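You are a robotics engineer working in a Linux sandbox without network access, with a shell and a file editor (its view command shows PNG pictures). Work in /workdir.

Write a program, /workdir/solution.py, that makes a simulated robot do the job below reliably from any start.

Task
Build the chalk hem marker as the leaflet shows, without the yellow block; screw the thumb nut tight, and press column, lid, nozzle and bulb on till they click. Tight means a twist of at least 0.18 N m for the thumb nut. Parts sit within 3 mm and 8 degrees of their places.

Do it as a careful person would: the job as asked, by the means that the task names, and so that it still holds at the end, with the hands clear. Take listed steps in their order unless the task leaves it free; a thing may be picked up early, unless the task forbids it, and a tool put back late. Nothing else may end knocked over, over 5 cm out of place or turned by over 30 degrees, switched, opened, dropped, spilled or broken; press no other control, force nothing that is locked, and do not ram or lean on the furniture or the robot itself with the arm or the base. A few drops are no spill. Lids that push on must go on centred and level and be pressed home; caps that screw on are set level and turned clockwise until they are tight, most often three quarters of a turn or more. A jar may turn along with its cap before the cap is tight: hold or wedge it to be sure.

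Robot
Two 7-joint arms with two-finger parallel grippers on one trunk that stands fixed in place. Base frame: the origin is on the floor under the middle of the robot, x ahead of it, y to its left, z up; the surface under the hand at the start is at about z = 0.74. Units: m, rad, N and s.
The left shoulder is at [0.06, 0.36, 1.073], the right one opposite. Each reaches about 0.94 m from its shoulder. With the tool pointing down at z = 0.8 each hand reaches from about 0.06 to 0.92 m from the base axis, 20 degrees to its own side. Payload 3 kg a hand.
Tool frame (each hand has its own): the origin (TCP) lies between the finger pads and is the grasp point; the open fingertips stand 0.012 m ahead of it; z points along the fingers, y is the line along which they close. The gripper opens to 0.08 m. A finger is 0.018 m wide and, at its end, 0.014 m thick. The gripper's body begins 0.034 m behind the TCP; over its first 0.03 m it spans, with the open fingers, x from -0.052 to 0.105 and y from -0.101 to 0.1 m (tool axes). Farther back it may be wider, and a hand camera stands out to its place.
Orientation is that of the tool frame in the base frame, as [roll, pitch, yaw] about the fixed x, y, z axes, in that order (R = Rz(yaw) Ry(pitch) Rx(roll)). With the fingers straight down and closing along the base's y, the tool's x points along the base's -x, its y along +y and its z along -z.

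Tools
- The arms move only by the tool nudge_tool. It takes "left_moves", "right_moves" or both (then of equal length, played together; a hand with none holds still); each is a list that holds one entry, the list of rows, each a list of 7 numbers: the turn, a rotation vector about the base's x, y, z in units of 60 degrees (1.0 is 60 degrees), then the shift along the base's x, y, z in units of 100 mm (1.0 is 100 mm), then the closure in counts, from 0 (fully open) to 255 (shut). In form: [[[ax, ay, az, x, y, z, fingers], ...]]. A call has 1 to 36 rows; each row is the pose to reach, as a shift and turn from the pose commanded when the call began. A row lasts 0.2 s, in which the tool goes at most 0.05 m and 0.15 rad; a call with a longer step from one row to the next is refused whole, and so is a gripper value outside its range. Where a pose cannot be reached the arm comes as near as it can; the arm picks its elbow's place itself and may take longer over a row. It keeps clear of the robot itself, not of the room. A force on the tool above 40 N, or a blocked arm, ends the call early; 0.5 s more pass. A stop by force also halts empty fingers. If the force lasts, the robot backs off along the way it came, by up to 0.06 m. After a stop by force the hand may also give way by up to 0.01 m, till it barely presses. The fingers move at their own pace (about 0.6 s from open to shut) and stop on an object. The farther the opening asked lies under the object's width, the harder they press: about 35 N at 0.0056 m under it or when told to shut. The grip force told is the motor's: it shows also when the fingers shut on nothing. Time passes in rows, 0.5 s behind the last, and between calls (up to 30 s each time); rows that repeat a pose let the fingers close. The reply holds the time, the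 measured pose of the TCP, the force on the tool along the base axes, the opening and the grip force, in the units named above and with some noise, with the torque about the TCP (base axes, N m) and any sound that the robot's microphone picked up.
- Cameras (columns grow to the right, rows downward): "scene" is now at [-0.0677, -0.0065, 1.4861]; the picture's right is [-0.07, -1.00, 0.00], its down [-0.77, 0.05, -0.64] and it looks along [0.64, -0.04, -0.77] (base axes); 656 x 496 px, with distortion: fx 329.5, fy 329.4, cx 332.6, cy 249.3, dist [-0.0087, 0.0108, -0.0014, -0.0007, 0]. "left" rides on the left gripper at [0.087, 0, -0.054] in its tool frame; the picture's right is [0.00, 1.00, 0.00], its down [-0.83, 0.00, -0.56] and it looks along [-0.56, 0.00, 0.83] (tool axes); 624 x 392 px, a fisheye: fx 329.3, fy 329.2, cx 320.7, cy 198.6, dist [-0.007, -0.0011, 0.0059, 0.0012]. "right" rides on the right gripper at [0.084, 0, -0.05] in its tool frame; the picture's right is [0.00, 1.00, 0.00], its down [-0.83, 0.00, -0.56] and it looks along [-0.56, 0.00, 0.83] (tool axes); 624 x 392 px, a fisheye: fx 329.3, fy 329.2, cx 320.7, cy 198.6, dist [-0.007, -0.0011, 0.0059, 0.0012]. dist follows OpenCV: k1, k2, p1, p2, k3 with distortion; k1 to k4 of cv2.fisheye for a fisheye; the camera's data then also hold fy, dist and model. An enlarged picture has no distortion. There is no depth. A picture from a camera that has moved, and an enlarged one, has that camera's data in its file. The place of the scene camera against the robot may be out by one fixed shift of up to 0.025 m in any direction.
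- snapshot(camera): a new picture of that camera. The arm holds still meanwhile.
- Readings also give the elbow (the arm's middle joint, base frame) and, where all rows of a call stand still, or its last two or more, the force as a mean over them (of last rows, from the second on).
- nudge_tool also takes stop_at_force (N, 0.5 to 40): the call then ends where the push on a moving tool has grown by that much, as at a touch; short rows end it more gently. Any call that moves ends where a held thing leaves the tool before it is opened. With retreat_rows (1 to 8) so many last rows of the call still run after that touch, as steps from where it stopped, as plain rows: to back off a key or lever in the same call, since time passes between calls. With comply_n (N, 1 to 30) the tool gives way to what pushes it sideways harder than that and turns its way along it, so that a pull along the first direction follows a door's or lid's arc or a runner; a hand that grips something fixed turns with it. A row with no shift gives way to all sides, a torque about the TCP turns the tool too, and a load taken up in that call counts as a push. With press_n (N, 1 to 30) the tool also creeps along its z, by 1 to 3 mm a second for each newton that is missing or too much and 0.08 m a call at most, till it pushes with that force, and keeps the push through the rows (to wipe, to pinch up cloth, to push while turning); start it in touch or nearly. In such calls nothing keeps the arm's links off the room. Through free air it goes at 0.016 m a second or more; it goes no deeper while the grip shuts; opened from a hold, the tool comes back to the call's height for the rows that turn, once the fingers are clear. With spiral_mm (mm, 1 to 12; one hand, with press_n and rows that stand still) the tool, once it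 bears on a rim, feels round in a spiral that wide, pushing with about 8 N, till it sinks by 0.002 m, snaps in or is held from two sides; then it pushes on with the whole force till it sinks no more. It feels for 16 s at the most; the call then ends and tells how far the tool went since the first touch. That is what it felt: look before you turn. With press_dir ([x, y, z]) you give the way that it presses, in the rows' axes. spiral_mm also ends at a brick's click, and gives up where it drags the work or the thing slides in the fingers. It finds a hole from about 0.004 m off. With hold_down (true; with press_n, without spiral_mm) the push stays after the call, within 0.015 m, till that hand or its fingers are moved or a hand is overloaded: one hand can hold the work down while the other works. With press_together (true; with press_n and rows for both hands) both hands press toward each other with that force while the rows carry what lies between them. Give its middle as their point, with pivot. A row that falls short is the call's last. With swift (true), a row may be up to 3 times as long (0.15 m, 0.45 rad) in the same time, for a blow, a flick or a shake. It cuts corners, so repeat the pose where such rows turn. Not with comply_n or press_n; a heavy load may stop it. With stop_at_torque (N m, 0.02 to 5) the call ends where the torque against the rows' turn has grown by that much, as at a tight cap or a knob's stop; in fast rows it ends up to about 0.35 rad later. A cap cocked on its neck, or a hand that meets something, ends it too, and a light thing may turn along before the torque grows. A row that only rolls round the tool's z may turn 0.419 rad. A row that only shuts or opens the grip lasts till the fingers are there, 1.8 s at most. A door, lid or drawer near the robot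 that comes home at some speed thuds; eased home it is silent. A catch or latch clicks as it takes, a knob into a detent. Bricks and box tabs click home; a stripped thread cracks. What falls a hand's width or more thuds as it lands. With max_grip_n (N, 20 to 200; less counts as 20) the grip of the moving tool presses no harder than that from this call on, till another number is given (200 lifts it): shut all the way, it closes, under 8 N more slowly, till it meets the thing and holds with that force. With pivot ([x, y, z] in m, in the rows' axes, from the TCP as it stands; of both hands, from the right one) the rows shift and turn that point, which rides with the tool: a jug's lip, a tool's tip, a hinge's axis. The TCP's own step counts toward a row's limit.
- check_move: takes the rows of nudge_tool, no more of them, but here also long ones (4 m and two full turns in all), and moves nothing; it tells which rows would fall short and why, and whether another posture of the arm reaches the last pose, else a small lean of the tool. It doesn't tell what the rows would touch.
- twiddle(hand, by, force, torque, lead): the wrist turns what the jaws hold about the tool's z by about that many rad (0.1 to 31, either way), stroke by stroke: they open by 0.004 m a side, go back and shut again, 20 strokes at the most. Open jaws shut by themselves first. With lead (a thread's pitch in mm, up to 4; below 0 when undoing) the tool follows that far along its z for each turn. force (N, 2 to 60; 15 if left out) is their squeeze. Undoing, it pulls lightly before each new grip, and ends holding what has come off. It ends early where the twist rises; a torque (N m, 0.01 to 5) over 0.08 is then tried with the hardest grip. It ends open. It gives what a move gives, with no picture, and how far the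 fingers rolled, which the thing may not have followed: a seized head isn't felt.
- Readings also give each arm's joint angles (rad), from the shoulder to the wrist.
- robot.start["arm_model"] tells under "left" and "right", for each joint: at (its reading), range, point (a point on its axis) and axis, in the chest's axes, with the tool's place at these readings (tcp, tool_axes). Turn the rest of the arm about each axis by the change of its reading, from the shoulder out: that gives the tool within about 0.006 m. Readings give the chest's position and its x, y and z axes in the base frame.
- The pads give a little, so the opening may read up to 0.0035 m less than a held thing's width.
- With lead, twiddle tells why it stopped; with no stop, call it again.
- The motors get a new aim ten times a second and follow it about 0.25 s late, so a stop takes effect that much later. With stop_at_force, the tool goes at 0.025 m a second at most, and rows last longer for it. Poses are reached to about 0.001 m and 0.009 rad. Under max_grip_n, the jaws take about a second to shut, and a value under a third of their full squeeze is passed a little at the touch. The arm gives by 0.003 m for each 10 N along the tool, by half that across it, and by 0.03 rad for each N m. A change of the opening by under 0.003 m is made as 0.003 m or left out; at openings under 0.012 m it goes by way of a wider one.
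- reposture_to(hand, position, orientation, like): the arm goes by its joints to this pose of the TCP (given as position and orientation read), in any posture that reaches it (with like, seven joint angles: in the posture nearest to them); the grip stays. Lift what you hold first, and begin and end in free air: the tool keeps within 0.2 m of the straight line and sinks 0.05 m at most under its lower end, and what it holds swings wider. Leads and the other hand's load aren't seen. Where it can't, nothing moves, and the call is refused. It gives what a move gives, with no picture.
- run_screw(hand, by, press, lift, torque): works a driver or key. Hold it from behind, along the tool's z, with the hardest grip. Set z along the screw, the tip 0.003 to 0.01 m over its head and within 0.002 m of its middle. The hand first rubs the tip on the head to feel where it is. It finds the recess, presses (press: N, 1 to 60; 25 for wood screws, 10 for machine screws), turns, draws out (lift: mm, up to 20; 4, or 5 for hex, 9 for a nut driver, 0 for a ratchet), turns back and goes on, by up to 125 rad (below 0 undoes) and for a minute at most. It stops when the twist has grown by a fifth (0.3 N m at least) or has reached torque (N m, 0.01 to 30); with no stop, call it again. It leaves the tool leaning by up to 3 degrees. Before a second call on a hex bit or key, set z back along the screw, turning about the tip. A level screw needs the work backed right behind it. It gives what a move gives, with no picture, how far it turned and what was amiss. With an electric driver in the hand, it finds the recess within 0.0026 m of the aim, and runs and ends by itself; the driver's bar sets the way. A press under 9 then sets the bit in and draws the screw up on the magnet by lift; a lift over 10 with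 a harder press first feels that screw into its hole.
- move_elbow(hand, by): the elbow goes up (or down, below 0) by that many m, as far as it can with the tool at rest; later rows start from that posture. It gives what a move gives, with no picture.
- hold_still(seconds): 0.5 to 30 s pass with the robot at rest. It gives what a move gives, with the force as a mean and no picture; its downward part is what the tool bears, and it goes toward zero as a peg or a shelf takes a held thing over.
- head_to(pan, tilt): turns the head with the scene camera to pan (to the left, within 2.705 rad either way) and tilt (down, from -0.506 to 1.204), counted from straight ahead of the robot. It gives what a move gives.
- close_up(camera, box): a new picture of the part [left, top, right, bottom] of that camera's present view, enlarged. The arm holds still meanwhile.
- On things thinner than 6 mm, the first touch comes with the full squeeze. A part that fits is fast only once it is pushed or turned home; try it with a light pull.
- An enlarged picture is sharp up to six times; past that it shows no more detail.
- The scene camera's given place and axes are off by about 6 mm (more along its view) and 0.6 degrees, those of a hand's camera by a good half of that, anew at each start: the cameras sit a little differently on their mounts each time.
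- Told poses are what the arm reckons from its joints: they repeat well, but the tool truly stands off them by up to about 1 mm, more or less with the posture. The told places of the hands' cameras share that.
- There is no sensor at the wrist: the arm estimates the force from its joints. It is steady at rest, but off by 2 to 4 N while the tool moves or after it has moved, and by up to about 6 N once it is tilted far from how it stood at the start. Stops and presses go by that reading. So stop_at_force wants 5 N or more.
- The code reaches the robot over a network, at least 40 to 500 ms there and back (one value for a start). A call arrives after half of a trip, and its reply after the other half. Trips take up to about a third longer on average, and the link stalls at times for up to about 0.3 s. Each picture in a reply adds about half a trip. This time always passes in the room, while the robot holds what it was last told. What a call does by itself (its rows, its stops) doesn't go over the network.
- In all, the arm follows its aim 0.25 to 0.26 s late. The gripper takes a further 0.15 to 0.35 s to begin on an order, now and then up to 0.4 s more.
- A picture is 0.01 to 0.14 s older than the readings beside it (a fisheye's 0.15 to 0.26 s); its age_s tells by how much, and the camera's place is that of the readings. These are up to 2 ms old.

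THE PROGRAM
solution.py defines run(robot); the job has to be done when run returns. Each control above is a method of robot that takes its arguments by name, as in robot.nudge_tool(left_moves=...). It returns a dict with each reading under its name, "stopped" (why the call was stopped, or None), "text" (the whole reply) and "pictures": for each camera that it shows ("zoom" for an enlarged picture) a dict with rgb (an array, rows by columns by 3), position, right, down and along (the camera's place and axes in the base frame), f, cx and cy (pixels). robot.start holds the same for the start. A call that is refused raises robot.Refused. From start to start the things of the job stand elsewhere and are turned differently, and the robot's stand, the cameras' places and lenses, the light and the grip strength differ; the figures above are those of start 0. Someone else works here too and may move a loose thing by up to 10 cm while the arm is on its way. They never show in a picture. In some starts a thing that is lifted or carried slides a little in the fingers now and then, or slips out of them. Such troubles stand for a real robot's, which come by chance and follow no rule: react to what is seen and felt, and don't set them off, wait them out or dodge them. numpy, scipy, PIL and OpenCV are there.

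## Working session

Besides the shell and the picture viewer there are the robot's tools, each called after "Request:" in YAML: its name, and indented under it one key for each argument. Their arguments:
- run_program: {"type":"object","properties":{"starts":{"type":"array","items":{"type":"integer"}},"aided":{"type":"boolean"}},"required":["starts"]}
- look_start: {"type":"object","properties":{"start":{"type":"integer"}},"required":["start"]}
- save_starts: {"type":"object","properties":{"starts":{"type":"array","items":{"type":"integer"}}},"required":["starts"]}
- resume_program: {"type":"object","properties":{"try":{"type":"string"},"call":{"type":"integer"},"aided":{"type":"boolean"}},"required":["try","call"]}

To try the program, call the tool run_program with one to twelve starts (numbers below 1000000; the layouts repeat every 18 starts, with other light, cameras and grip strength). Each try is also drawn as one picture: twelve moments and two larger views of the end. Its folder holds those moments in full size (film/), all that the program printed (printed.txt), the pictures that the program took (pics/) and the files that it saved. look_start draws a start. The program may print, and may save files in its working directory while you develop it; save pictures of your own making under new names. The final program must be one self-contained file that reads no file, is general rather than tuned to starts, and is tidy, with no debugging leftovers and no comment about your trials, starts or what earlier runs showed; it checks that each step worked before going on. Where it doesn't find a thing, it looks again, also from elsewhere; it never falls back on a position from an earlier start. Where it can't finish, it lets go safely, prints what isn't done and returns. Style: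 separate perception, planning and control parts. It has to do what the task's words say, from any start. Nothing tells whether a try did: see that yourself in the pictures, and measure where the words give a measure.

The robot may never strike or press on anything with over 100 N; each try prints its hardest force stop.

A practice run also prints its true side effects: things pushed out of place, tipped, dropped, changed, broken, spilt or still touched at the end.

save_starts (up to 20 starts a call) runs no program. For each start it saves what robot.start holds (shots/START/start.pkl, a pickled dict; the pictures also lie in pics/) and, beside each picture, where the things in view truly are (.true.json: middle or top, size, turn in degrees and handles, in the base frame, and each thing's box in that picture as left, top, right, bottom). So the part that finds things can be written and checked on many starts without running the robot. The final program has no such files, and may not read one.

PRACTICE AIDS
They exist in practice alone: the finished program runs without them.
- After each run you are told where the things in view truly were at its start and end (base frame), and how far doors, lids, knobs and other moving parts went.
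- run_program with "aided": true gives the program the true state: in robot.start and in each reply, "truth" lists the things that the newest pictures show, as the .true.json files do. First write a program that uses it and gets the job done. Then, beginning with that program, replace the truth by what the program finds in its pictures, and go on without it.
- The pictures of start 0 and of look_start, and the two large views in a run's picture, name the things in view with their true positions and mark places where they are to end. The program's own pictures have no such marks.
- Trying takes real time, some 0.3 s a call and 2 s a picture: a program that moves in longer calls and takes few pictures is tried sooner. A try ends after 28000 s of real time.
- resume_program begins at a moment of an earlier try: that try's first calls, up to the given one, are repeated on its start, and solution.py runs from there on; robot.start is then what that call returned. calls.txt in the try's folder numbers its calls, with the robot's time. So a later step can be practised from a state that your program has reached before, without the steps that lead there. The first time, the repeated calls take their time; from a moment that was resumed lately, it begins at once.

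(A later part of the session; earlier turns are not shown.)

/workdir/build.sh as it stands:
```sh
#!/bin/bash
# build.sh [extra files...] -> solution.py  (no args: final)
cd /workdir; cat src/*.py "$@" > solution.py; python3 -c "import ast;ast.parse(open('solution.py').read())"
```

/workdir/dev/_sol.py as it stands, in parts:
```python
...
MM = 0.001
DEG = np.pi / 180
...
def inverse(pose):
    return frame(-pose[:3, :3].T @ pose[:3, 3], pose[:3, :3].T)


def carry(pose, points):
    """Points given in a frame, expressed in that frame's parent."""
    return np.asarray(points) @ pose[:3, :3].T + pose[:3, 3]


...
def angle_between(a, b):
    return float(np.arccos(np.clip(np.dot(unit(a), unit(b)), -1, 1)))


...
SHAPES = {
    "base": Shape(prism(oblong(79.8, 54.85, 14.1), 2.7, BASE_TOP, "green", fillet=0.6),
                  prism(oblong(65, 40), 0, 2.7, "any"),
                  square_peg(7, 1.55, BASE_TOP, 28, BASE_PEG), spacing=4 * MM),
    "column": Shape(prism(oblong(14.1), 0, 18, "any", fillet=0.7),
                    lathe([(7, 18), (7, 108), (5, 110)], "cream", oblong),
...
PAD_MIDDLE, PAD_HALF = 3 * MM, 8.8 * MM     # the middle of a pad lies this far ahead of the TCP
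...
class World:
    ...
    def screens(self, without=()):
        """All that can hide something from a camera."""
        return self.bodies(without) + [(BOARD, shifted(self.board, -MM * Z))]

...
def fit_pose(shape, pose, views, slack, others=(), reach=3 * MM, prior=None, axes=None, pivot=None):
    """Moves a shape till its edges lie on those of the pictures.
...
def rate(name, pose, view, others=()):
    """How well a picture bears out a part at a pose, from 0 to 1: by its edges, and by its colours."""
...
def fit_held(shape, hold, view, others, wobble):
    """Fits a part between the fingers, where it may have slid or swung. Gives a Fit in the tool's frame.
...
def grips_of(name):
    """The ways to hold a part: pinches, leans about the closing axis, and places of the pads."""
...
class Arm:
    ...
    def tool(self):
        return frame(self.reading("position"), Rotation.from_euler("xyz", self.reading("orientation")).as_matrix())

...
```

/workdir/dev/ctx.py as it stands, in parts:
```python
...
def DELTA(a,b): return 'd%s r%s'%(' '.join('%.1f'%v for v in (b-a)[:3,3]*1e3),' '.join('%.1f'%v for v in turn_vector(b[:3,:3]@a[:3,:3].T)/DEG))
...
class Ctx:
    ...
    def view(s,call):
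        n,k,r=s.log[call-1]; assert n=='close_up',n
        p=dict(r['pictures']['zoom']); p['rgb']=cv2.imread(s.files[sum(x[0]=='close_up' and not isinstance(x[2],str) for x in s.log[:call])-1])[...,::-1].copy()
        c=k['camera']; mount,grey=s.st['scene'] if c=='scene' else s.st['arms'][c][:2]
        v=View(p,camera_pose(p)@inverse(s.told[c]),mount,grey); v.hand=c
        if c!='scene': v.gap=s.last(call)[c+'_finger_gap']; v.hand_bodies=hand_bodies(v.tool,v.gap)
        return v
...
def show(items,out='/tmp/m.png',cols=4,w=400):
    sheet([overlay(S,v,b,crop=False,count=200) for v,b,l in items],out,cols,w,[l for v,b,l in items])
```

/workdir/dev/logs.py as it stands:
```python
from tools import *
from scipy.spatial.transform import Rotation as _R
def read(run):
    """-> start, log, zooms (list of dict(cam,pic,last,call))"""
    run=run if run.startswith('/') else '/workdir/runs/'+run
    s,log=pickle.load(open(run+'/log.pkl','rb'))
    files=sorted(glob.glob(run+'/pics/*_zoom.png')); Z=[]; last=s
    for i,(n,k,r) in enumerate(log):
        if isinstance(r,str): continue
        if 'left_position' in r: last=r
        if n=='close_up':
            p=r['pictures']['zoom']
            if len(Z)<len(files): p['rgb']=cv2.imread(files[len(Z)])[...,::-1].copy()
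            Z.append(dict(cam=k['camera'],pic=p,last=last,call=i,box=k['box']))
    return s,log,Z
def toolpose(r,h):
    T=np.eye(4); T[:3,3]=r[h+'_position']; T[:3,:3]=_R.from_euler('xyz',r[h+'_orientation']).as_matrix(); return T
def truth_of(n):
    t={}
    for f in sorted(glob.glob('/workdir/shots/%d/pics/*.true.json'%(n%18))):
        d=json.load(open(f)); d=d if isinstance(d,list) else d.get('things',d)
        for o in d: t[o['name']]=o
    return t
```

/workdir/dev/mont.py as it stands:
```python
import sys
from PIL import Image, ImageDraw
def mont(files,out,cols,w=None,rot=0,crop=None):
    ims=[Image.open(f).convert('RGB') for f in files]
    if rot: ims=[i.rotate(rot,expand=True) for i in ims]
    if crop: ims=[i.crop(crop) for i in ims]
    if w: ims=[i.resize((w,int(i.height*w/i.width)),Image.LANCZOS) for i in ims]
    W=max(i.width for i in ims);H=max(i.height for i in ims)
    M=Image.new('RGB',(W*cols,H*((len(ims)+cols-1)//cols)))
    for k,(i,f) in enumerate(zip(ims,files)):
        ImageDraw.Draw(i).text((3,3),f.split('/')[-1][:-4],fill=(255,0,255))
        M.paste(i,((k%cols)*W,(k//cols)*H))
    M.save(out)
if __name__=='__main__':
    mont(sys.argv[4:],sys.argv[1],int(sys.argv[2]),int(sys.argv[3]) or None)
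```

```bash
cd /workdir; grep -n "pipe" runs/020_start23/notes.txt | cut -c1-200 | head -40; cat dev/t20.py; ls runs/020_start23 | head -80 | tr '\n' ' '
```

```text
125:[328] ===== pipe t=695
126:[334] study pipe [(0.57, 91), (0.79, 90)] d0.3 -0.9 0.4 r-0.4 -1.0 -0.3
127:[334] plan pipe right False 2.1 slant 15 15 tcp [-13.7  -0.3  17.4]
128:[336] inspect pipe (0.76, array([ 0. , -0.7,  0.1]), 90.1)
129:[339] grasp pipe False 0.053 33.1 d-0.5 0.1 0.2 r-0.2 0.0 -0.0
130:[344] held pipe 0.95 d-0.2 0.1 -0.2 r-0.0 0.1 0.0 True gap 0.053
132:[352] study pipe [(0.88, 90), (0.81, 88)] d-0.1 0.3 0.5 r-1.5 -1.3 -0.0
133:[352] plan pipe right False 3.5 slant 21 38 tcp [11.1  0.  14.5]
134:[355] inspect pipe (0.65, array([-1. ,  0.8, -0. ]), 89.7)
135:[358] grasp pipe False 0.053 33.1 d0.1 0.5 -0.5 r0.0 -0.2 0.0
136:[363] held pipe 0.96 d-1.2 -0.7 4.7 r0.4 10.4 0.4 True gap 0.053
138:[367] plan pipe right True 0.8 slant 0 0 tcp [ 0.  0. 23.]
139:[369] inspect pipe (0.78, array([-2.7,  1.7, -4.5]), 89.0)
140:[369] plan pipe right False 3.4 slant 22 38 tcp [11.1  0.  14.5]
141:[372] inspect pipe (0.76, array([ 0.5, -0.5, -0.6]), 89.6)
142:[375] grasp pipe False 0.053 33.0 d-0.1 0.5 0.1 r0.1 0.1 -0.3
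143:[379] held pipe 0.96 d-1.9 -0.7 5.1 r0.3 10.6 0.4 True gap 0.053
145:[383] plan pipe right True 0.8 slant 0 0 tcp [ 0.  0. 23.]
146:[385] inspect pipe (0.78, array([-0.8,  0.9, -4.4]), 89.0)
147:[385] plan pipe right False 3.4 slant 22 38 tcp [11.1  0.  14.5]
148:[387] inspect pipe (0.77, array([ 0.4, -0. , -0.5]), 89.6)
149:[390] grasp pipe False 0.053 33.0 d0.1 -0.2 -0.7 r0.1 0.0 -0.0
150:[395] held pipe 0.96 d-1.6 -0.7 5.2 r0.3 10.3 0.1 True gap 0.053
152:[399] TROUBLE the pipe does not come to lie so that it can be fitted
153:[407] refresh 0.89 {'yellow block': (0.92, 3), 'bulb': (0.91, 2), 'pipe': (0.67, 20)} missing []
156:[416] study pipe [(0.92, 89), (0.92, 90)] d-0.2 1.8 -0.1 r0.8 -0.5 0.2
157:[416] plan pipe right False 3.5 slant 22 38 tcp [11.1  0.  14.5]
158:[419] inspect pipe (0.79, array([ 0.2, -1.4,  0.2]), 89.6)
159:[422] grasp pipe False 0.053 32.3 d0.0 -0.0 -0.2 r0.2 -0.0 -0.0
160:[426] held pipe 0.94 d-4.2 0.0 5.9 r0.6 7.1 0.5 True gap 0.053
162:[430] plan pipe right True 0.8 slant 0 0 tcp [ 0.  0. 23.]
163:[432] inspect pipe (0.77, array([-9.9,  2.6, -4.6]), 89.1)
164:[432] plan pipe right False 3.5 slant 22 38 tcp [11.1  0.  14.5]
165:[434] inspect pipe (0.76, array([ 0.5, -0.1, -0.5]), 89.6)
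166:[437] grasp pipe False 0.053 32.9 d-0.2 0.5 -0.5 r-0.1 -0.1 -0.1
167:[442] held pipe 0.95 d-1.8 -0.7 5.2 r0.3 10.3 0.5 True gap 0.053
169:[446] plan pipe right True 0.8 slant 0 0 tcp [ 0.  0. 23.]
170:[448] inspect pipe (0.78, array([-1.9,  1.1, -4.5]), 89.0)
171:[448] plan pipe right False 3.4 slant 22 38 tcp [11.1  0.  14.5]
172:[450] inspect pipe (0.77, array([ 0.4, -0.1, -0.4]), 89.6)
from ctx import *
def why(c,name):
    models,w=c.models,c.world; pose=w.poses[name]
    print('==',name,'mid',w.middle(name).round(3),'in board',carry(inverse(w.board),w.middle(name)).round(3),'z',pose[:3,2].round(2),'y',pose[:3,1].round(2),'low',(carry(pose,SHAPES[name].corners)[:,2]).min().round(4),'base',w.middle('base').round(2),'leaflet',w.poses['leaflet'][:3,3].round(3),round(heading(w.poses['leaflet'])/DEG))
    own=carry(pose,SHAPES[name].points)
    print('  near',{o:round(cKDTree(carry(w.poses[o],SHAPES[o].points)).query(own)[0].min()*1e3) for o in w.poses if o!=name and cKDTree(carry(w.poses[o],SHAPES[o].points)).query(own)[0].min()<0.06})
    pick=pick_end(models,w,name,pose)
    for h in HANDS:
        fin=[g for g in range(len(pick.grips)) if np.isfinite(pick.bounds[h][g].min())]
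        ok=[(g,r) for g in fin for r in [pick.best(h,g,20)] if r]
        lean=lambda g:round(angle_between(pick.grips[g].tool[:3,2],-Z)/DEG)
        print('  ',h,'bounds ok',len(fin),'of',len(pick.grips),'pick ok',len(ok),sorted({(round(r[0]),lean(g),round(pick.grips[g].width*1e3)) for g,r in ok})[:8])
        if fin and not ok:
            ob=Obstacles(w,[name]); R=[]
            for g in fin:
                for k in np.flatnonzero(np.isfinite(pick.bounds[h][g])):
                    T=pick.tools[g,k]; R.append((*np.min([ob.room(backed(T,d),pick.grips[g].width+0.006)[:2] for d in (0,.015,.035,.055)],0),ob.limb_room(models[h],models[h].posture(T)[0]),lean(g),angle_between(T[:3,2],-Z)/DEG))
            R=np.array(R); R[:,:3]*=1e3; print('     best (fingers, body, limb, lean, slant)',R[np.argsort(-np.min(R[:,:3]-(1.2,1.5,15),1))[:3]].round(1).tolist())
def studied(c,name,calls):
    w=c.world; vs=[c.view(k) for k in calls]; out=[]
    for v in vs:
        s=locate(name,v,w); out.append(fit_freely(name,s.pose,v,w))
    w.poses[name]=midway(name,out[0].pose,out[1].pose); return vs
if __name__=='__main__':
    items=[]
    c=Ctx('019_start23','pipe'); c.world.doubtful.add('pipe'); vs=studied(c,'pipe',c.pics(297,300)); why(c,'pipe'); items+=[(v,c.world.bodies(),'23') for v in vs]
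    c=Ctx('019_start24','bulb'); vs=studied(c,'bulb',c.pics(346,350)); why(c,'bulb'); items+=[(v,c.world.bodies(),'24') for v in vs]
    show(items)
calls.txt cp_blue.pkl cp_carriage.pkl cp_column.pkl cp_jar.pkl cp_lid.pkl cp_nozzle.pkl cp_nut.pkl cp_pipe.pkl cp_red.pkl cp_sieve.pkl cp_sleeve.pkl d024_0.jpg d031_1.jpg d032_2.jpg d039_3.jpg d041_4.jpg d049_5.jpg d050_6.jpg d056_7.jpg d058_8.jpg d066_9.jpg d067_10.jpg d074_11.jpg d078_12.jpg d078_13.jpg d081_14.jpg d088_15.jpg d089_16.jpg d095_17.jpg d098_18.jpg d101_19.jpg d108_20.jpg d115_21.jpg d122_22.jpg d123_23.jpg d129_24.jpg d131_25.jpg d141_26.jpg d142_27.jpg d150_28.jpg d220_29.jpg d224_30.jpg d224_31.jpg d226_32.jpg d233_33.jpg d234_34.jpg d241_35.jpg d246_36.jpg d254_37.jpg d255_38.jpg d262_39.jpg d267_40.jpg d267_41.jpg d269_42.jpg d276_43.jpg d277_44.jpg d285_45.jpg d289_46.jpg d289_47.jpg d293_48.jpg d296_49.jpg d299_50.jpg d307_51.jpg d313_52.jpg d320_53.jpg d321_54.jpg d328_55.jpg d334_56.jpg d334_57.jpg d336_58.jpg d344_59.jpg d352_60.jpg d352_61.jpg d355_62.jpg d363_63.jpg d369_64.jpg d372_65.jpg d379_66.jpg d385_67.jpg 
```

```bash
cd /workdir; python3 dev/mont.py /tmp/m.png 3 520 runs/020_start23/d355_62.jpg runs/020_start23/d363_63.jpg runs/020_start23/d369_64.jpg runs/020_start23/d344_59.jpg runs/020_start23/d334_56.jpg runs/020_start23/d334_57.jpg; sed -n 129,138p runs/020_start23/notes.txt | cut -c1-200
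```

```text
[339] grasp pipe False 0.053 33.1 d-0.5 0.1 0.2 r-0.2 0.0 -0.0
[344] held pipe 0.95 d-0.2 0.1 -0.2 r-0.0 0.1 0.0 True gap 0.053
[346] set down True d0.5 -0.3 0.2 r-0.1 0.1 0.1
[352] study pipe [(0.88, 90), (0.81, 88)] d-0.1 0.3 0.5 r-1.5 -1.3 -0.0
[352] plan pipe right False 3.5 slant 21 38 tcp [11.1  0.  14.5]
[355] inspect pipe (0.65, array([-1. ,  0.8, -0. ]), 89.7)
[358] grasp pipe False 0.053 33.1 d0.1 0.5 -0.5 r0.0 -0.2 0.0
[363] held pipe 0.96 d-1.2 -0.7 4.7 r0.4 10.4 0.4 True gap 0.053
[365] set down False d0.6 -0.2 -3.0 r-0.1 -0.1 -0.1
[367] plan pipe right True 0.8 slant 0 0 tcp [ 0.  0. 23.]
```

View /tmp/m.png

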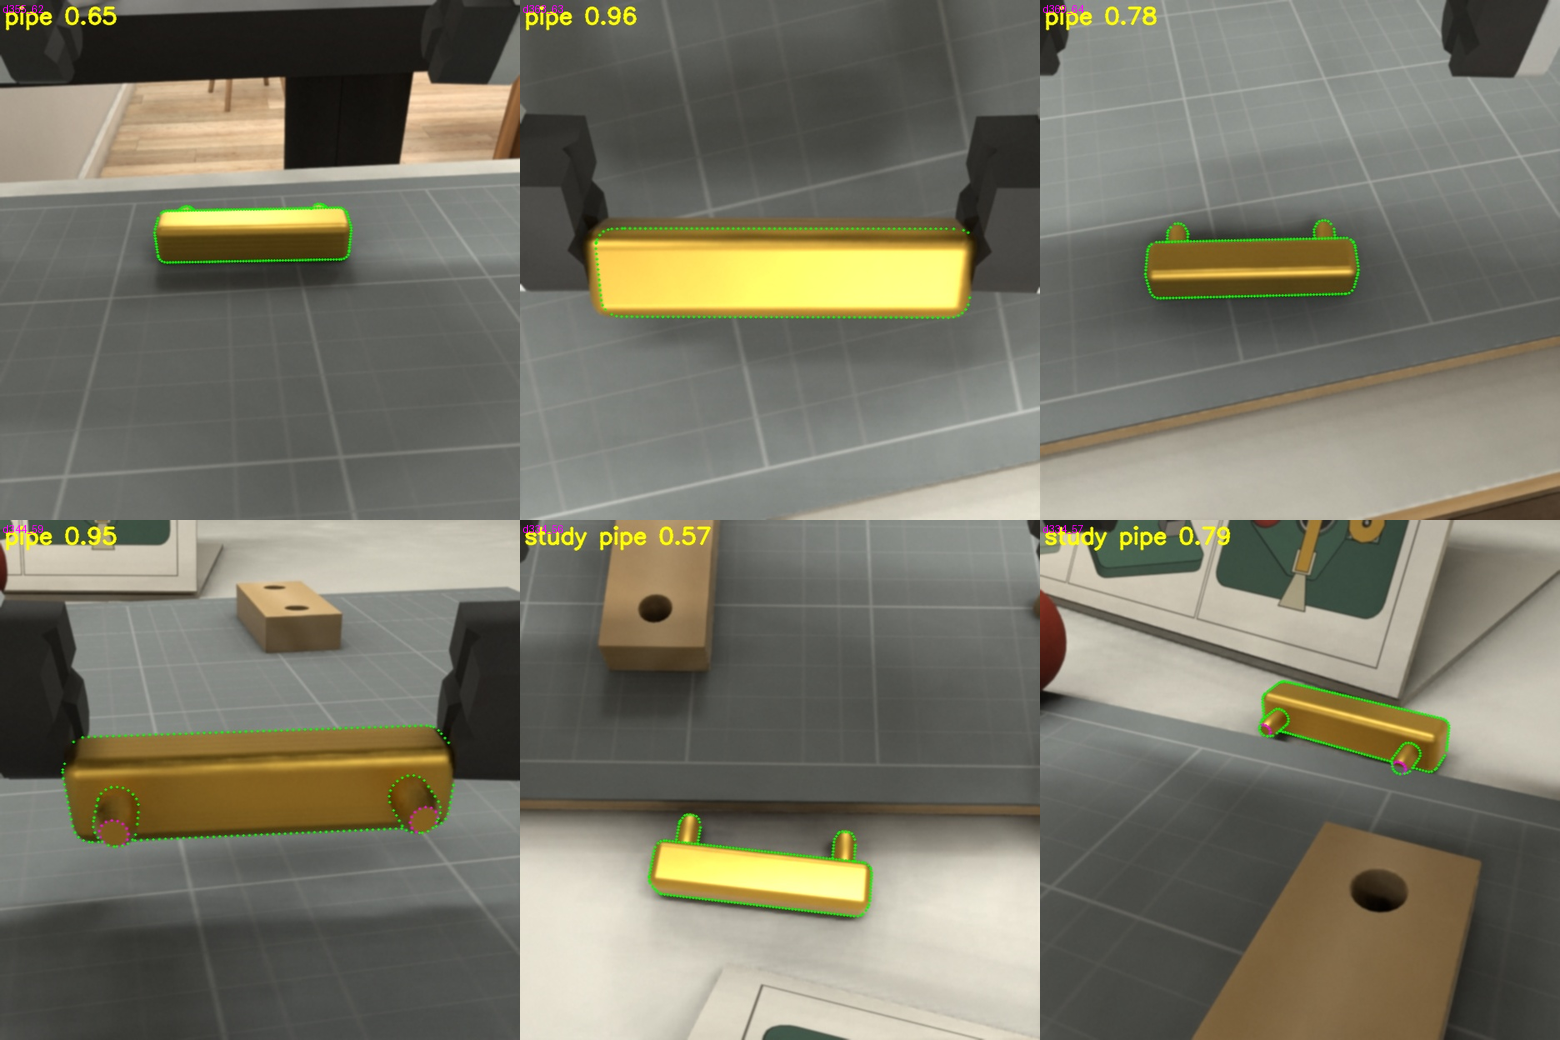

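```bash
cd /workdir; cat src/30_fit.py; cat dev/tail.py | head -80
```

```text
# =============================================================================
# Perception: pictures and edge fitting
# =============================================================================

def colour_likeness(rgb):
    """How much white-balanced pixels (board grey = 1) look like each of COLOURS, from 0 to 1."""
    hsv = cv2.cvtColor(np.ascontiguousarray(rgb, np.float32), cv2.COLOR_RGB2HSV)
    hue, sat, value = hsv[..., 0], hsv[..., 1], hsv[..., 2]

    def near(middle, width):
        return ramp(np.abs((hue - middle + 180) % 360 - 180), width + 8, width)

    lit = ramp(value, 0.08, 0.18)
    return np.stack([
        np.ones_like(hue),
        near(3, 12) * ramp(sat, 0.35, 0.5) * lit,
        near(215, 18) * ramp(sat, 0.18, 0.32) * lit,
        near(42, 9) * ramp(sat, 0.45, 0.6) * lit,
        near(150, 28) * ramp(sat, 0.1, 0.18) * lit,
        ramp(value, 0.7, 0.45) * np.maximum(ramp(sat, 0.45, 0.3), 1 - lit),
        near(38, 18) * ramp(sat, 0.05, 0.1) * ramp(sat, 0.45, 0.35) * ramp(value, 0.3, 0.5),
        ramp(sat, 0.25, 0.15) * ramp(value, 0.45, 0.8),
        near(32, 6) * ramp(sat, 0.25, 0.35) * lit,
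        ramp(sat, 0.14, 0.07) * ramp(value, 1.35, 1.15) * ramp(value, 0.4, 0.55)], -1)


class View:
    """An enlarged picture with its camera's pose, and the hand that it was taken from."""

    def __init__(self, picture, tool, mount, grey=(128, 128, 128), hand_bodies=()):
        self.f = picture["f"]
        self.centre = np.array([picture["cx"], picture["cy"]])
        self.image = cv2.GaussianBlur(picture["rgb"].astype(np.float32), (0, 0), 0.9)
        self.size = np.array(self.image.shape[1::-1])
        self.tool, self.mount = tool, mount
        self.grey = np.asarray(grey, np.float32)
        self.hand_bodies = list(hand_bodies)

    @property
    def camera(self):
        return self.tool @ self.mount

    def project(self, points):
        local = carry(inverse(self.camera), points)
        return self.f * local[..., :2] / np.maximum(local[..., 2:], 1e-3) + self.centre

    def rays(self, pixels):
        flat = (np.asarray(pixels, float) - self.centre) / self.f
        return np.concatenate([flat, np.ones_like(flat[..., :1])], -1) @ self.camera[:3, :3].T

    def at_height(self, pixels, z):
        rays, eye = self.rays(pixels), self.camera[:3, 3]
        return eye + rays * (z - eye[2]) / np.minimum(rays[..., 2:], -1e-3)

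    def inside(self, pixels, border=3):
        return np.all((pixels >= border) & (pixels < self.size - border), -1)

    def pixel_size(self, point):
        return max(carry(inverse(self.camera), point)[2], 1e-3) / self.f

    def sample(self, pixels):
        pixels = pixels.astype(np.float32)
        return cv2.remap(self.image, pixels[..., 0], pixels[..., 1], cv2.INTER_LINEAR,
                         borderMode=cv2.BORDER_REPLICATE)


def hidden(eye, points, bodies):
    """Which points the (shape, pose) bodies hide from the eye."""
    result = np.zeros(len(points), bool)
    for shape, pose in bodies:
        back = inverse(pose)
        origin = carry(back, eye)
        rays = (points - eye) @ pose[:3, :3]
        centre = shape.middle - origin
        along = np.clip(rays @ centre / np.sum(rays * rays, 1), 0, 1)
        near = np.linalg.norm(rays * along[:, None] - centre, axis=1) < shape.radius
        near = np.flatnonzero(near & ~result)
        if not len(near):
            continue
        corners = shape.triangles - origin
        depth = np.sum(corners[:, 0] * shape.normals, 1)
        front = depth < 0
        corners, rays = corners[front], rays[near].astype(np.float32)
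        hit = rays @ shape.normals[front].T.astype(np.float32) < depth[front]
        for k in range(3):
            hit &= rays @ np.cross(corners[:, k], corners[:, k - 1]).T.astype(np.float32) >= 0
        result[near] = hit.any(1)
    return result


def edge_points(shape, index, share, eye):
    """Where a shape's edges show from an eye in its frame, allowing for their fillets."""
    start, end = shape.edge_ends[index].transpose(1, 0, 2)
    sharp = start + share[:, None] * (end - start)
    first, second = shape.edge_normals[index].transpose(1, 0, 2)
    outward, tangent = unit(first + second), unit(end - start)
    across = unit(np.cross(tangent, eye - sharp))
    across *= np.where(np.sum(across * outward, 1) < 0, -1, 1)[:, None]
    rim = np.sum(first * (eye - sharp), 1) * np.sum(second * (eye - sharp), 1) < 0
    fillet = shape.edge_fillet[index, None]
    axis = sharp - outward * fillet / np.maximum(np.sum(outward * first, 1), 0.3)[:, None]
    return axis + fillet * np.where(rim[:, None], across, outward), sharp + 0.15 * MM * outward, across, rim


@dataclass
class Outline:
    """Points on the visible edges of a shape in one view."""
    index: np.ndarray       # which edge of the shape
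    share: np.ndarray       # how far along that edge
    points: np.ndarray      # in the shape's frame
    pixels: np.ndarray
    normals: np.ndarray     # in the picture; outward on a rim
    rim: np.ndarray         # the surface turns away here
    colours: np.ndarray     # of the faces that meet here
    length: float           # of all that shows, in pixels


def outline(shape, pose, view, others=(), count=260):
    """Samples the edges that a shape shows in a view, where neither it nor others hide them."""
    eye = carry(inverse(pose), view.camera[:3, 3])
    facing = np.einsum("efk,ek->ef", shape.edge_normals, eye - shape.edge_ends[:, 0]) > 0
    shows = np.where(facing.all(1), shape.edge_crease, facing.any(1) & shape.edge_convex)
    ends = view.project(carry(pose, shape.edge_ends))
    lengths = np.minimum(np.linalg.norm(ends[:, 1] - ends[:, 0], axis=1), 2000) * shows
    total = np.cumsum(lengths)
    in_picture = np.mean([view.inside(ends[:, 0] + share * (ends[:, 1] - ends[:, 0])) for share in (0.2, 0.5, 0.8)], 0)
    count = int(np.clip(total[-1] / 2.5, 2, 1.6 * count / max(in_picture @ lengths / max(total[-1], 1), 0.15)))
    marks = (np.arange(count) + 0.5) / count * total[-1]
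    index = np.minimum(np.searchsorted(total, marks), len(total) - 1)
    share = 1 - (total[index] - marks) / np.maximum(lengths[index], 1e-9)
    points, lifted, across, rim = edge_points(shape, index, share, eye)
    pixels = view.project(carry(pose, points))
    tangents = unit(ends[index, 1] - ends[index, 0])
    normals = np.c_[tangents[:, 1], -tangents[:, 0]]
    out = view.project(carry(pose, points + 0.1 * MM * across)) - pixels
    normals *= np.where(np.sum(normals * out, 1) < 0, -1, 1)[:, None]
    keep = np.flatnonzero(view.inside(pixels))
    lifted = carry(pose, lifted + 0.3 * MM * unit(eye - lifted))[keep]
    keep = keep[~hidden(view.camera[:3, 3], lifted, [(shape, pose), *others, *view.hand_bodies])]
    return Outline(index[keep], share[keep], points[keep], pixels[keep], normals[keep], rim[keep],
                   shape.edge_colours[index[keep]], total[-1] * len(keep) / count)


def edge_candidates(view, line, reach, keep=4):
    """The picture's best edges within reach pixels across each outline point: offsets and weights."""
    step = max(1.0, reach / 14)
    offsets = np.arange(-int(reach / step) - 3, int(reach / step) + 4) * step
    along = np.c_[-line.normals[:, 1], line.normals[:, 0]]
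    across = line.pixels[:, None] + offsets[:, None] * line.normals[:, None]
    profile = np.mean([view.sample(across + k * along[:, None]) for k in (-3, -1.5, 0, 1.5, 3)], 0)
    slope = np.zeros(profile.shape[:2], np.float32)
    slope[:, 1:-1] = np.linalg.norm(profile[:, 2:] - profile[:, :-2], axis=2) / 2
    before, here, after = slope[:, 2:-4], slope[:, 3:-3], slope[:, 4:-2]
    peak = (here >= before) & (here > after) & view.inside(across[:, 3:-3], 1)
    fine = 0.5 * (before - after) / np.minimum(before - 2 * here + after, -1e-6)
    likeness = np.take_along_axis(colour_likeness(profile / view.grey), line.colours[:, None], 2).max(2)
    inner, outer = likeness[:, :-6], likeness[:, 6:]
    match = np.where(line.rim[:, None], inner * (1 - 0.3 * outer), 0.7 * np.maximum(inner, outer))
    strength = np.maximum(here - 1.0, 0)
    weights = peak * strength / (strength + 3.0) * (0.15 + 0.85 * match)
    best = np.argsort(-weights, 1)[:, :keep]
    places = offsets[3:-3] + np.clip(fine, -1, 1) * step
    return np.take_along_axis(places, best, 1), np.take_along_axis(weights, best, 1)


class Matches:
    """The picture edges near one shape's outline in one view, as terms of a least-squares fit."""

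    def __init__(self, shape, pose, view, others, reach):
        self.view, self.reach = view, reach
        self.line = outline(shape, pose, view, others)
        self.count = len(self.line.points)
        if self.count:
            self.offsets, self.weights = edge_candidates(view, self.line, reach)

    def residuals(self, pose, sigma):
        """Distances in pixels to the likeliest edges, their weights, and the gradient of each distance."""
        line, camera = self.line, self.view.camera
        points = carry(pose, line.points)
        local = carry(inverse(camera), points)
        moved = np.sum((self.view.project(points) - line.pixels) * line.normals, 1)
        errors = self.offsets - moved[:, None]
        weights = self.weights / (1 + (errors / sigma) ** 2) ** 2
        rows, best = np.arange(self.count), weights.argmax(1)
        slant = np.sum(line.normals * local[:, :2], 1) / local[:, 2]
        gradient = (np.c_[line.normals, -slant] * self.view.f / local[:, 2:]) @ camera[:3, :3].T
        return errors[rows, best], weights[rows, best], points, gradient

    def support(self, pose, tolerance):
        """For each outline point, how well a picture edge bears it out (0 to 1)."""
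        _, weights, _, _ = self.residuals(pose, 2 * tolerance)
        return ramp(weights, 0.03, 0.3)


@dataclass
class Fit:
    pose: np.ndarray
    support: float = 0.0    # share of the outline that the pictures bear out
    count: int = 0
    spread: np.ndarray = None   # covariance of shift and turn


def fit_pose(shape, pose, views, slack, others=(), reach=3 * MM, prior=None, axes=None, pivot=None):
    """Moves a shape till its edges lie on those of the pictures.

    slack holds the expected errors of the prior pose: three shifts of the pivot
    and three turns, along the given axes. reach is how far edges are sought.
    """
    prior = pose if prior is None else prior
    pivot = shape.middle if pivot is None else pivot
    scale = np.kron(np.eye(2), np.eye(3) if axes is None else axes.T) / np.asarray(slack)[:, None]
    stiffness = scale.T @ scale
    sizes = [view.pixel_size(carry(pose, pivot)) for view in views]
    floor = 3.0 * min(sizes)
    reaches = [reach]
    while reaches[-1] > floor:
        reaches.append(max(reaches[-1] * 0.45, floor))
    normal = stiffness
    for span in reaches + [floor]:
        sets = [Matches(shape, pose, view, others, max(span / size, 3.0)) for view, size in zip(views, sizes)]
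        sets = [m for m in sets if m.count >= 8]
        for narrowing in (0.8, 0.6, 0.45, 0.35):
            middle = carry(pose, pivot)
            drift = np.r_[middle - carry(prior, pivot), turn_vector(pose[:3, :3] @ prior[:3, :3].T)]
            normal, pull = stiffness.copy(), -stiffness @ drift
            for matches in sets:
                sigma = max(matches.reach * narrowing, 1.2)
                errors, weights, points, gradient = matches.residuals(pose, sigma)
                rows = np.c_[gradient, np.cross(points - middle, gradient)]
                weighted = rows.T * weights / (1.5 * sigma) ** 2
                normal += weighted @ rows
                pull += weighted @ errors
            step = np.linalg.solve(normal, pull)
            pose = shifted(turned(pose, turn(step[3:]), middle), step[:3])
    if not sets:
        return Fit(pose, spread=np.linalg.inv(normal))
    support = np.concatenate([m.support(pose, max(1.0, 0.15 * MM / m.view.pixel_size(middle))) for m in sets])
    return Fit(pose, float(support.mean()), len(support), np.linalg.inv(normal))


def fit_from_starts(shape, starts, view, slack, others, reach=3 * MM, enough=0.8, **options):
    """The best Fit from (pose, handicap) starts, which are tried in turn till one has enough support."""
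    best, worth = None, -1
    for pose, handicap in starts:
        fit = fit_pose(shape, pose, [view], slack, others, reach, **options)
        if fit.support - handicap > worth:
            best, worth = fit, fit.support - handicap
        if worth > enough:
            break
    return best




# ---- development only ----
import pickle as _pickle, time as _time, traceback as _tb
class _Recorder:
    def __init__(s, robot):
        s._r=robot; s.start=robot.start; s.Refused=robot.Refused; s.log=[]; s.base=0; s.t0=_time.time()
    def __getattr__(s,name):
        f=getattr(s._r,name)
        def g(**k):
            try: r=f(**k)
            except s.Refused as e:
                s.log.append((name,k,str(e))); raise
            q=dict(r); q['pictures']={c:{a:b for a,b in p.items() if a!='rgb'} for c,p in r.get('pictures',{}).items()}
            s.log.append((name,k,q))
            if r.get('clock',0)>_CAP: raise SystemError('time cap')
            return r
        return g
_run=run
_CAP=1700
TRIES=6
def run(robot):
    rec=_Recorder(robot)
    globals()['REC']=rec
    try: _run(rec)
    finally:
        _pickle.dump((rec.start,rec.log),open('log.pkl','wb'))
        print('real %.0f s, cpu %.0f s'%(_time.time()-rec.t0,_time.process_time()))
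_N=[0]
def NOTE(*a):
    with open('notes.txt','a') as f: print('[%d]'%(len(REC.log)+REC.base),*a,file=f)
def DELTA(a,b):
    return 'd%s r%s'%(' '.join('%.1f'%v for v in (b-a)[:3,3]*1e3),' '.join('%.1f'%v for v in turn_vector(b[:3,:3]@a[:3,:3].T)/DEG))
def EXTRA(r): return {k:(v[:70] if isinstance(v,str) and k=='stopped' and 'force on the tool changed' in v else v) for k,v in r.items() if not k.startswith(('left_','right_','chest','head','pictures','text','clock','truth','stopped in','left joints','right joints')) and v is not None}
SOUND=EXTRA
def DRAW(view,bodies,label):
    im=np.ascontiguousarray(np.clip(view.image*1.2,0,255).astype(np.uint8))
    for i,(sh,T) in enumerate(bodies):
        if len(sh.edge_ends)<3 or sh is SHAPES['leaflet'] or not view.inside(view.project(carry(T,sh.probes))).any(): continue
        l=outline(sh,T,view,[b for j,b in enumerate(bodies) if j!=i],count=150)
        for q,r in zip(l.pixels,l.rim): cv2.circle(im,(int(q[0]*16),int(q[1]*16)),16,(0,255,0) if r else (255,0,255),-1,cv2.LINE_AA,4)
    im=np.ascontiguousarray(im[::-1,::-1]); cv2.putText(im,label,(5,28),0,.9,(255,255,0),2,cv2.LINE_AA)
    cv2.imwrite('d%03d_%d.jpg'%(len(REC.log)+REC.base,_N[0]),im[...,::-1]); _N[0]+=1
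_do=Job.do
def _do_marked(self,step,troubled=False):
    r=self.rig
    st=dict(start=r.link.robot.start,readings={k:v for k,v in r.link.readings.items() if k!='pictures'},board=r.world.board,poses=r.world.poses,built=r.world.built,doubtful=r.world.doubtful,scene=(r.scene.mount,r.scene.grey),
        arms={h:(a.camera.mount,a.camera.grey,a.aim,a.opening) for h,a in r.arms.items()},call=len(REC.log)+REC.base,fast=self.handler.fast)
    if step.name in r.world.built: return
    if 1:
        _pickle.dump(st,open('cp_%s.pkl'%step.name.split()[0],'wb')); NOTE('=====',step.name,'t=%.0f'%r.link.readings['clock'])
    _do(self,step,troubled)
Job.do=_do_marked
def _RESUME_HOOK(job,st): pass
np.set_printoptions(legacy='1.25',suppress=True)
```

```bash
cd /workdir; export OMP_NUM_THREADS=1 OPENBLAS_NUM_THREADS=1; ./build.sh dev/tail.py; cat > dev/t29.py <<'E'
from ctx import *
c=Ctx('020_start23','pipe'); w=c.world; name='pipe'; sh=SHAPES[name]
g=min(grips_of(name),key=lambda g:np.linalg.norm(g.tool[:3,3]*1e3-(11.1,0,14.5))+(g.width<0.05)*100+abs(angle_between(g.tool[:3,2],-Z)/DEG-68))
items=[]
for call in (363,379):
    v=c.view(call)
    for G in [x for x in grips_of(name) if np.allclose(x.tool[:3,3],g.tool[:3,3],atol=2e-4) and x.width>0.05]:
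        hold=inverse(G.tool); T=v.tool@hold
        if T[2,2]<0.5: continue
        slack=[2*MM,.7*MM,1.5*MM,1.5*DEG,5*DEG,1.5*DEG]
        f=fit_pose(sh,T,[v],slack,w.screens([name]),axes=v.tool[:3,:3],pivot=carry(inverse(hold),PAD_MIDDLE*Z))
        h=fit_held(sh,hold,v,w.screens([name]),1.5*DEG)
        print(round(f.support,2),DELTA(hold,inverse(v.tool)@f.pose),round(rate(name,f.pose,v),2),'|',round(h.support,2),DELTA(hold,h.pose),round(rate(name,v.tool@h.pose,v),2))
        items+=[(v,[(sh,T)],'nominal'),(v,[(sh,f.pose)],'fit'),(v,[(sh,v.tool@h.pose)],'held')]
show(items,cols=3,w=500)
E
cd dev; python3 t29.py
```

```text
0.65 d-0.4 -0.0 -0.7 r0.2 -0.7 0.1 0.58 | 0.95 d-4.4 0.1 5.4 r0.4 6.8 0.3 0.9
0.65 d-0.9 0.0 0.2 r0.2 -0.5 0.2 0.58 | 0.96 d-2.0 -0.7 5.2 r0.3 10.7 0.4 0.93
```

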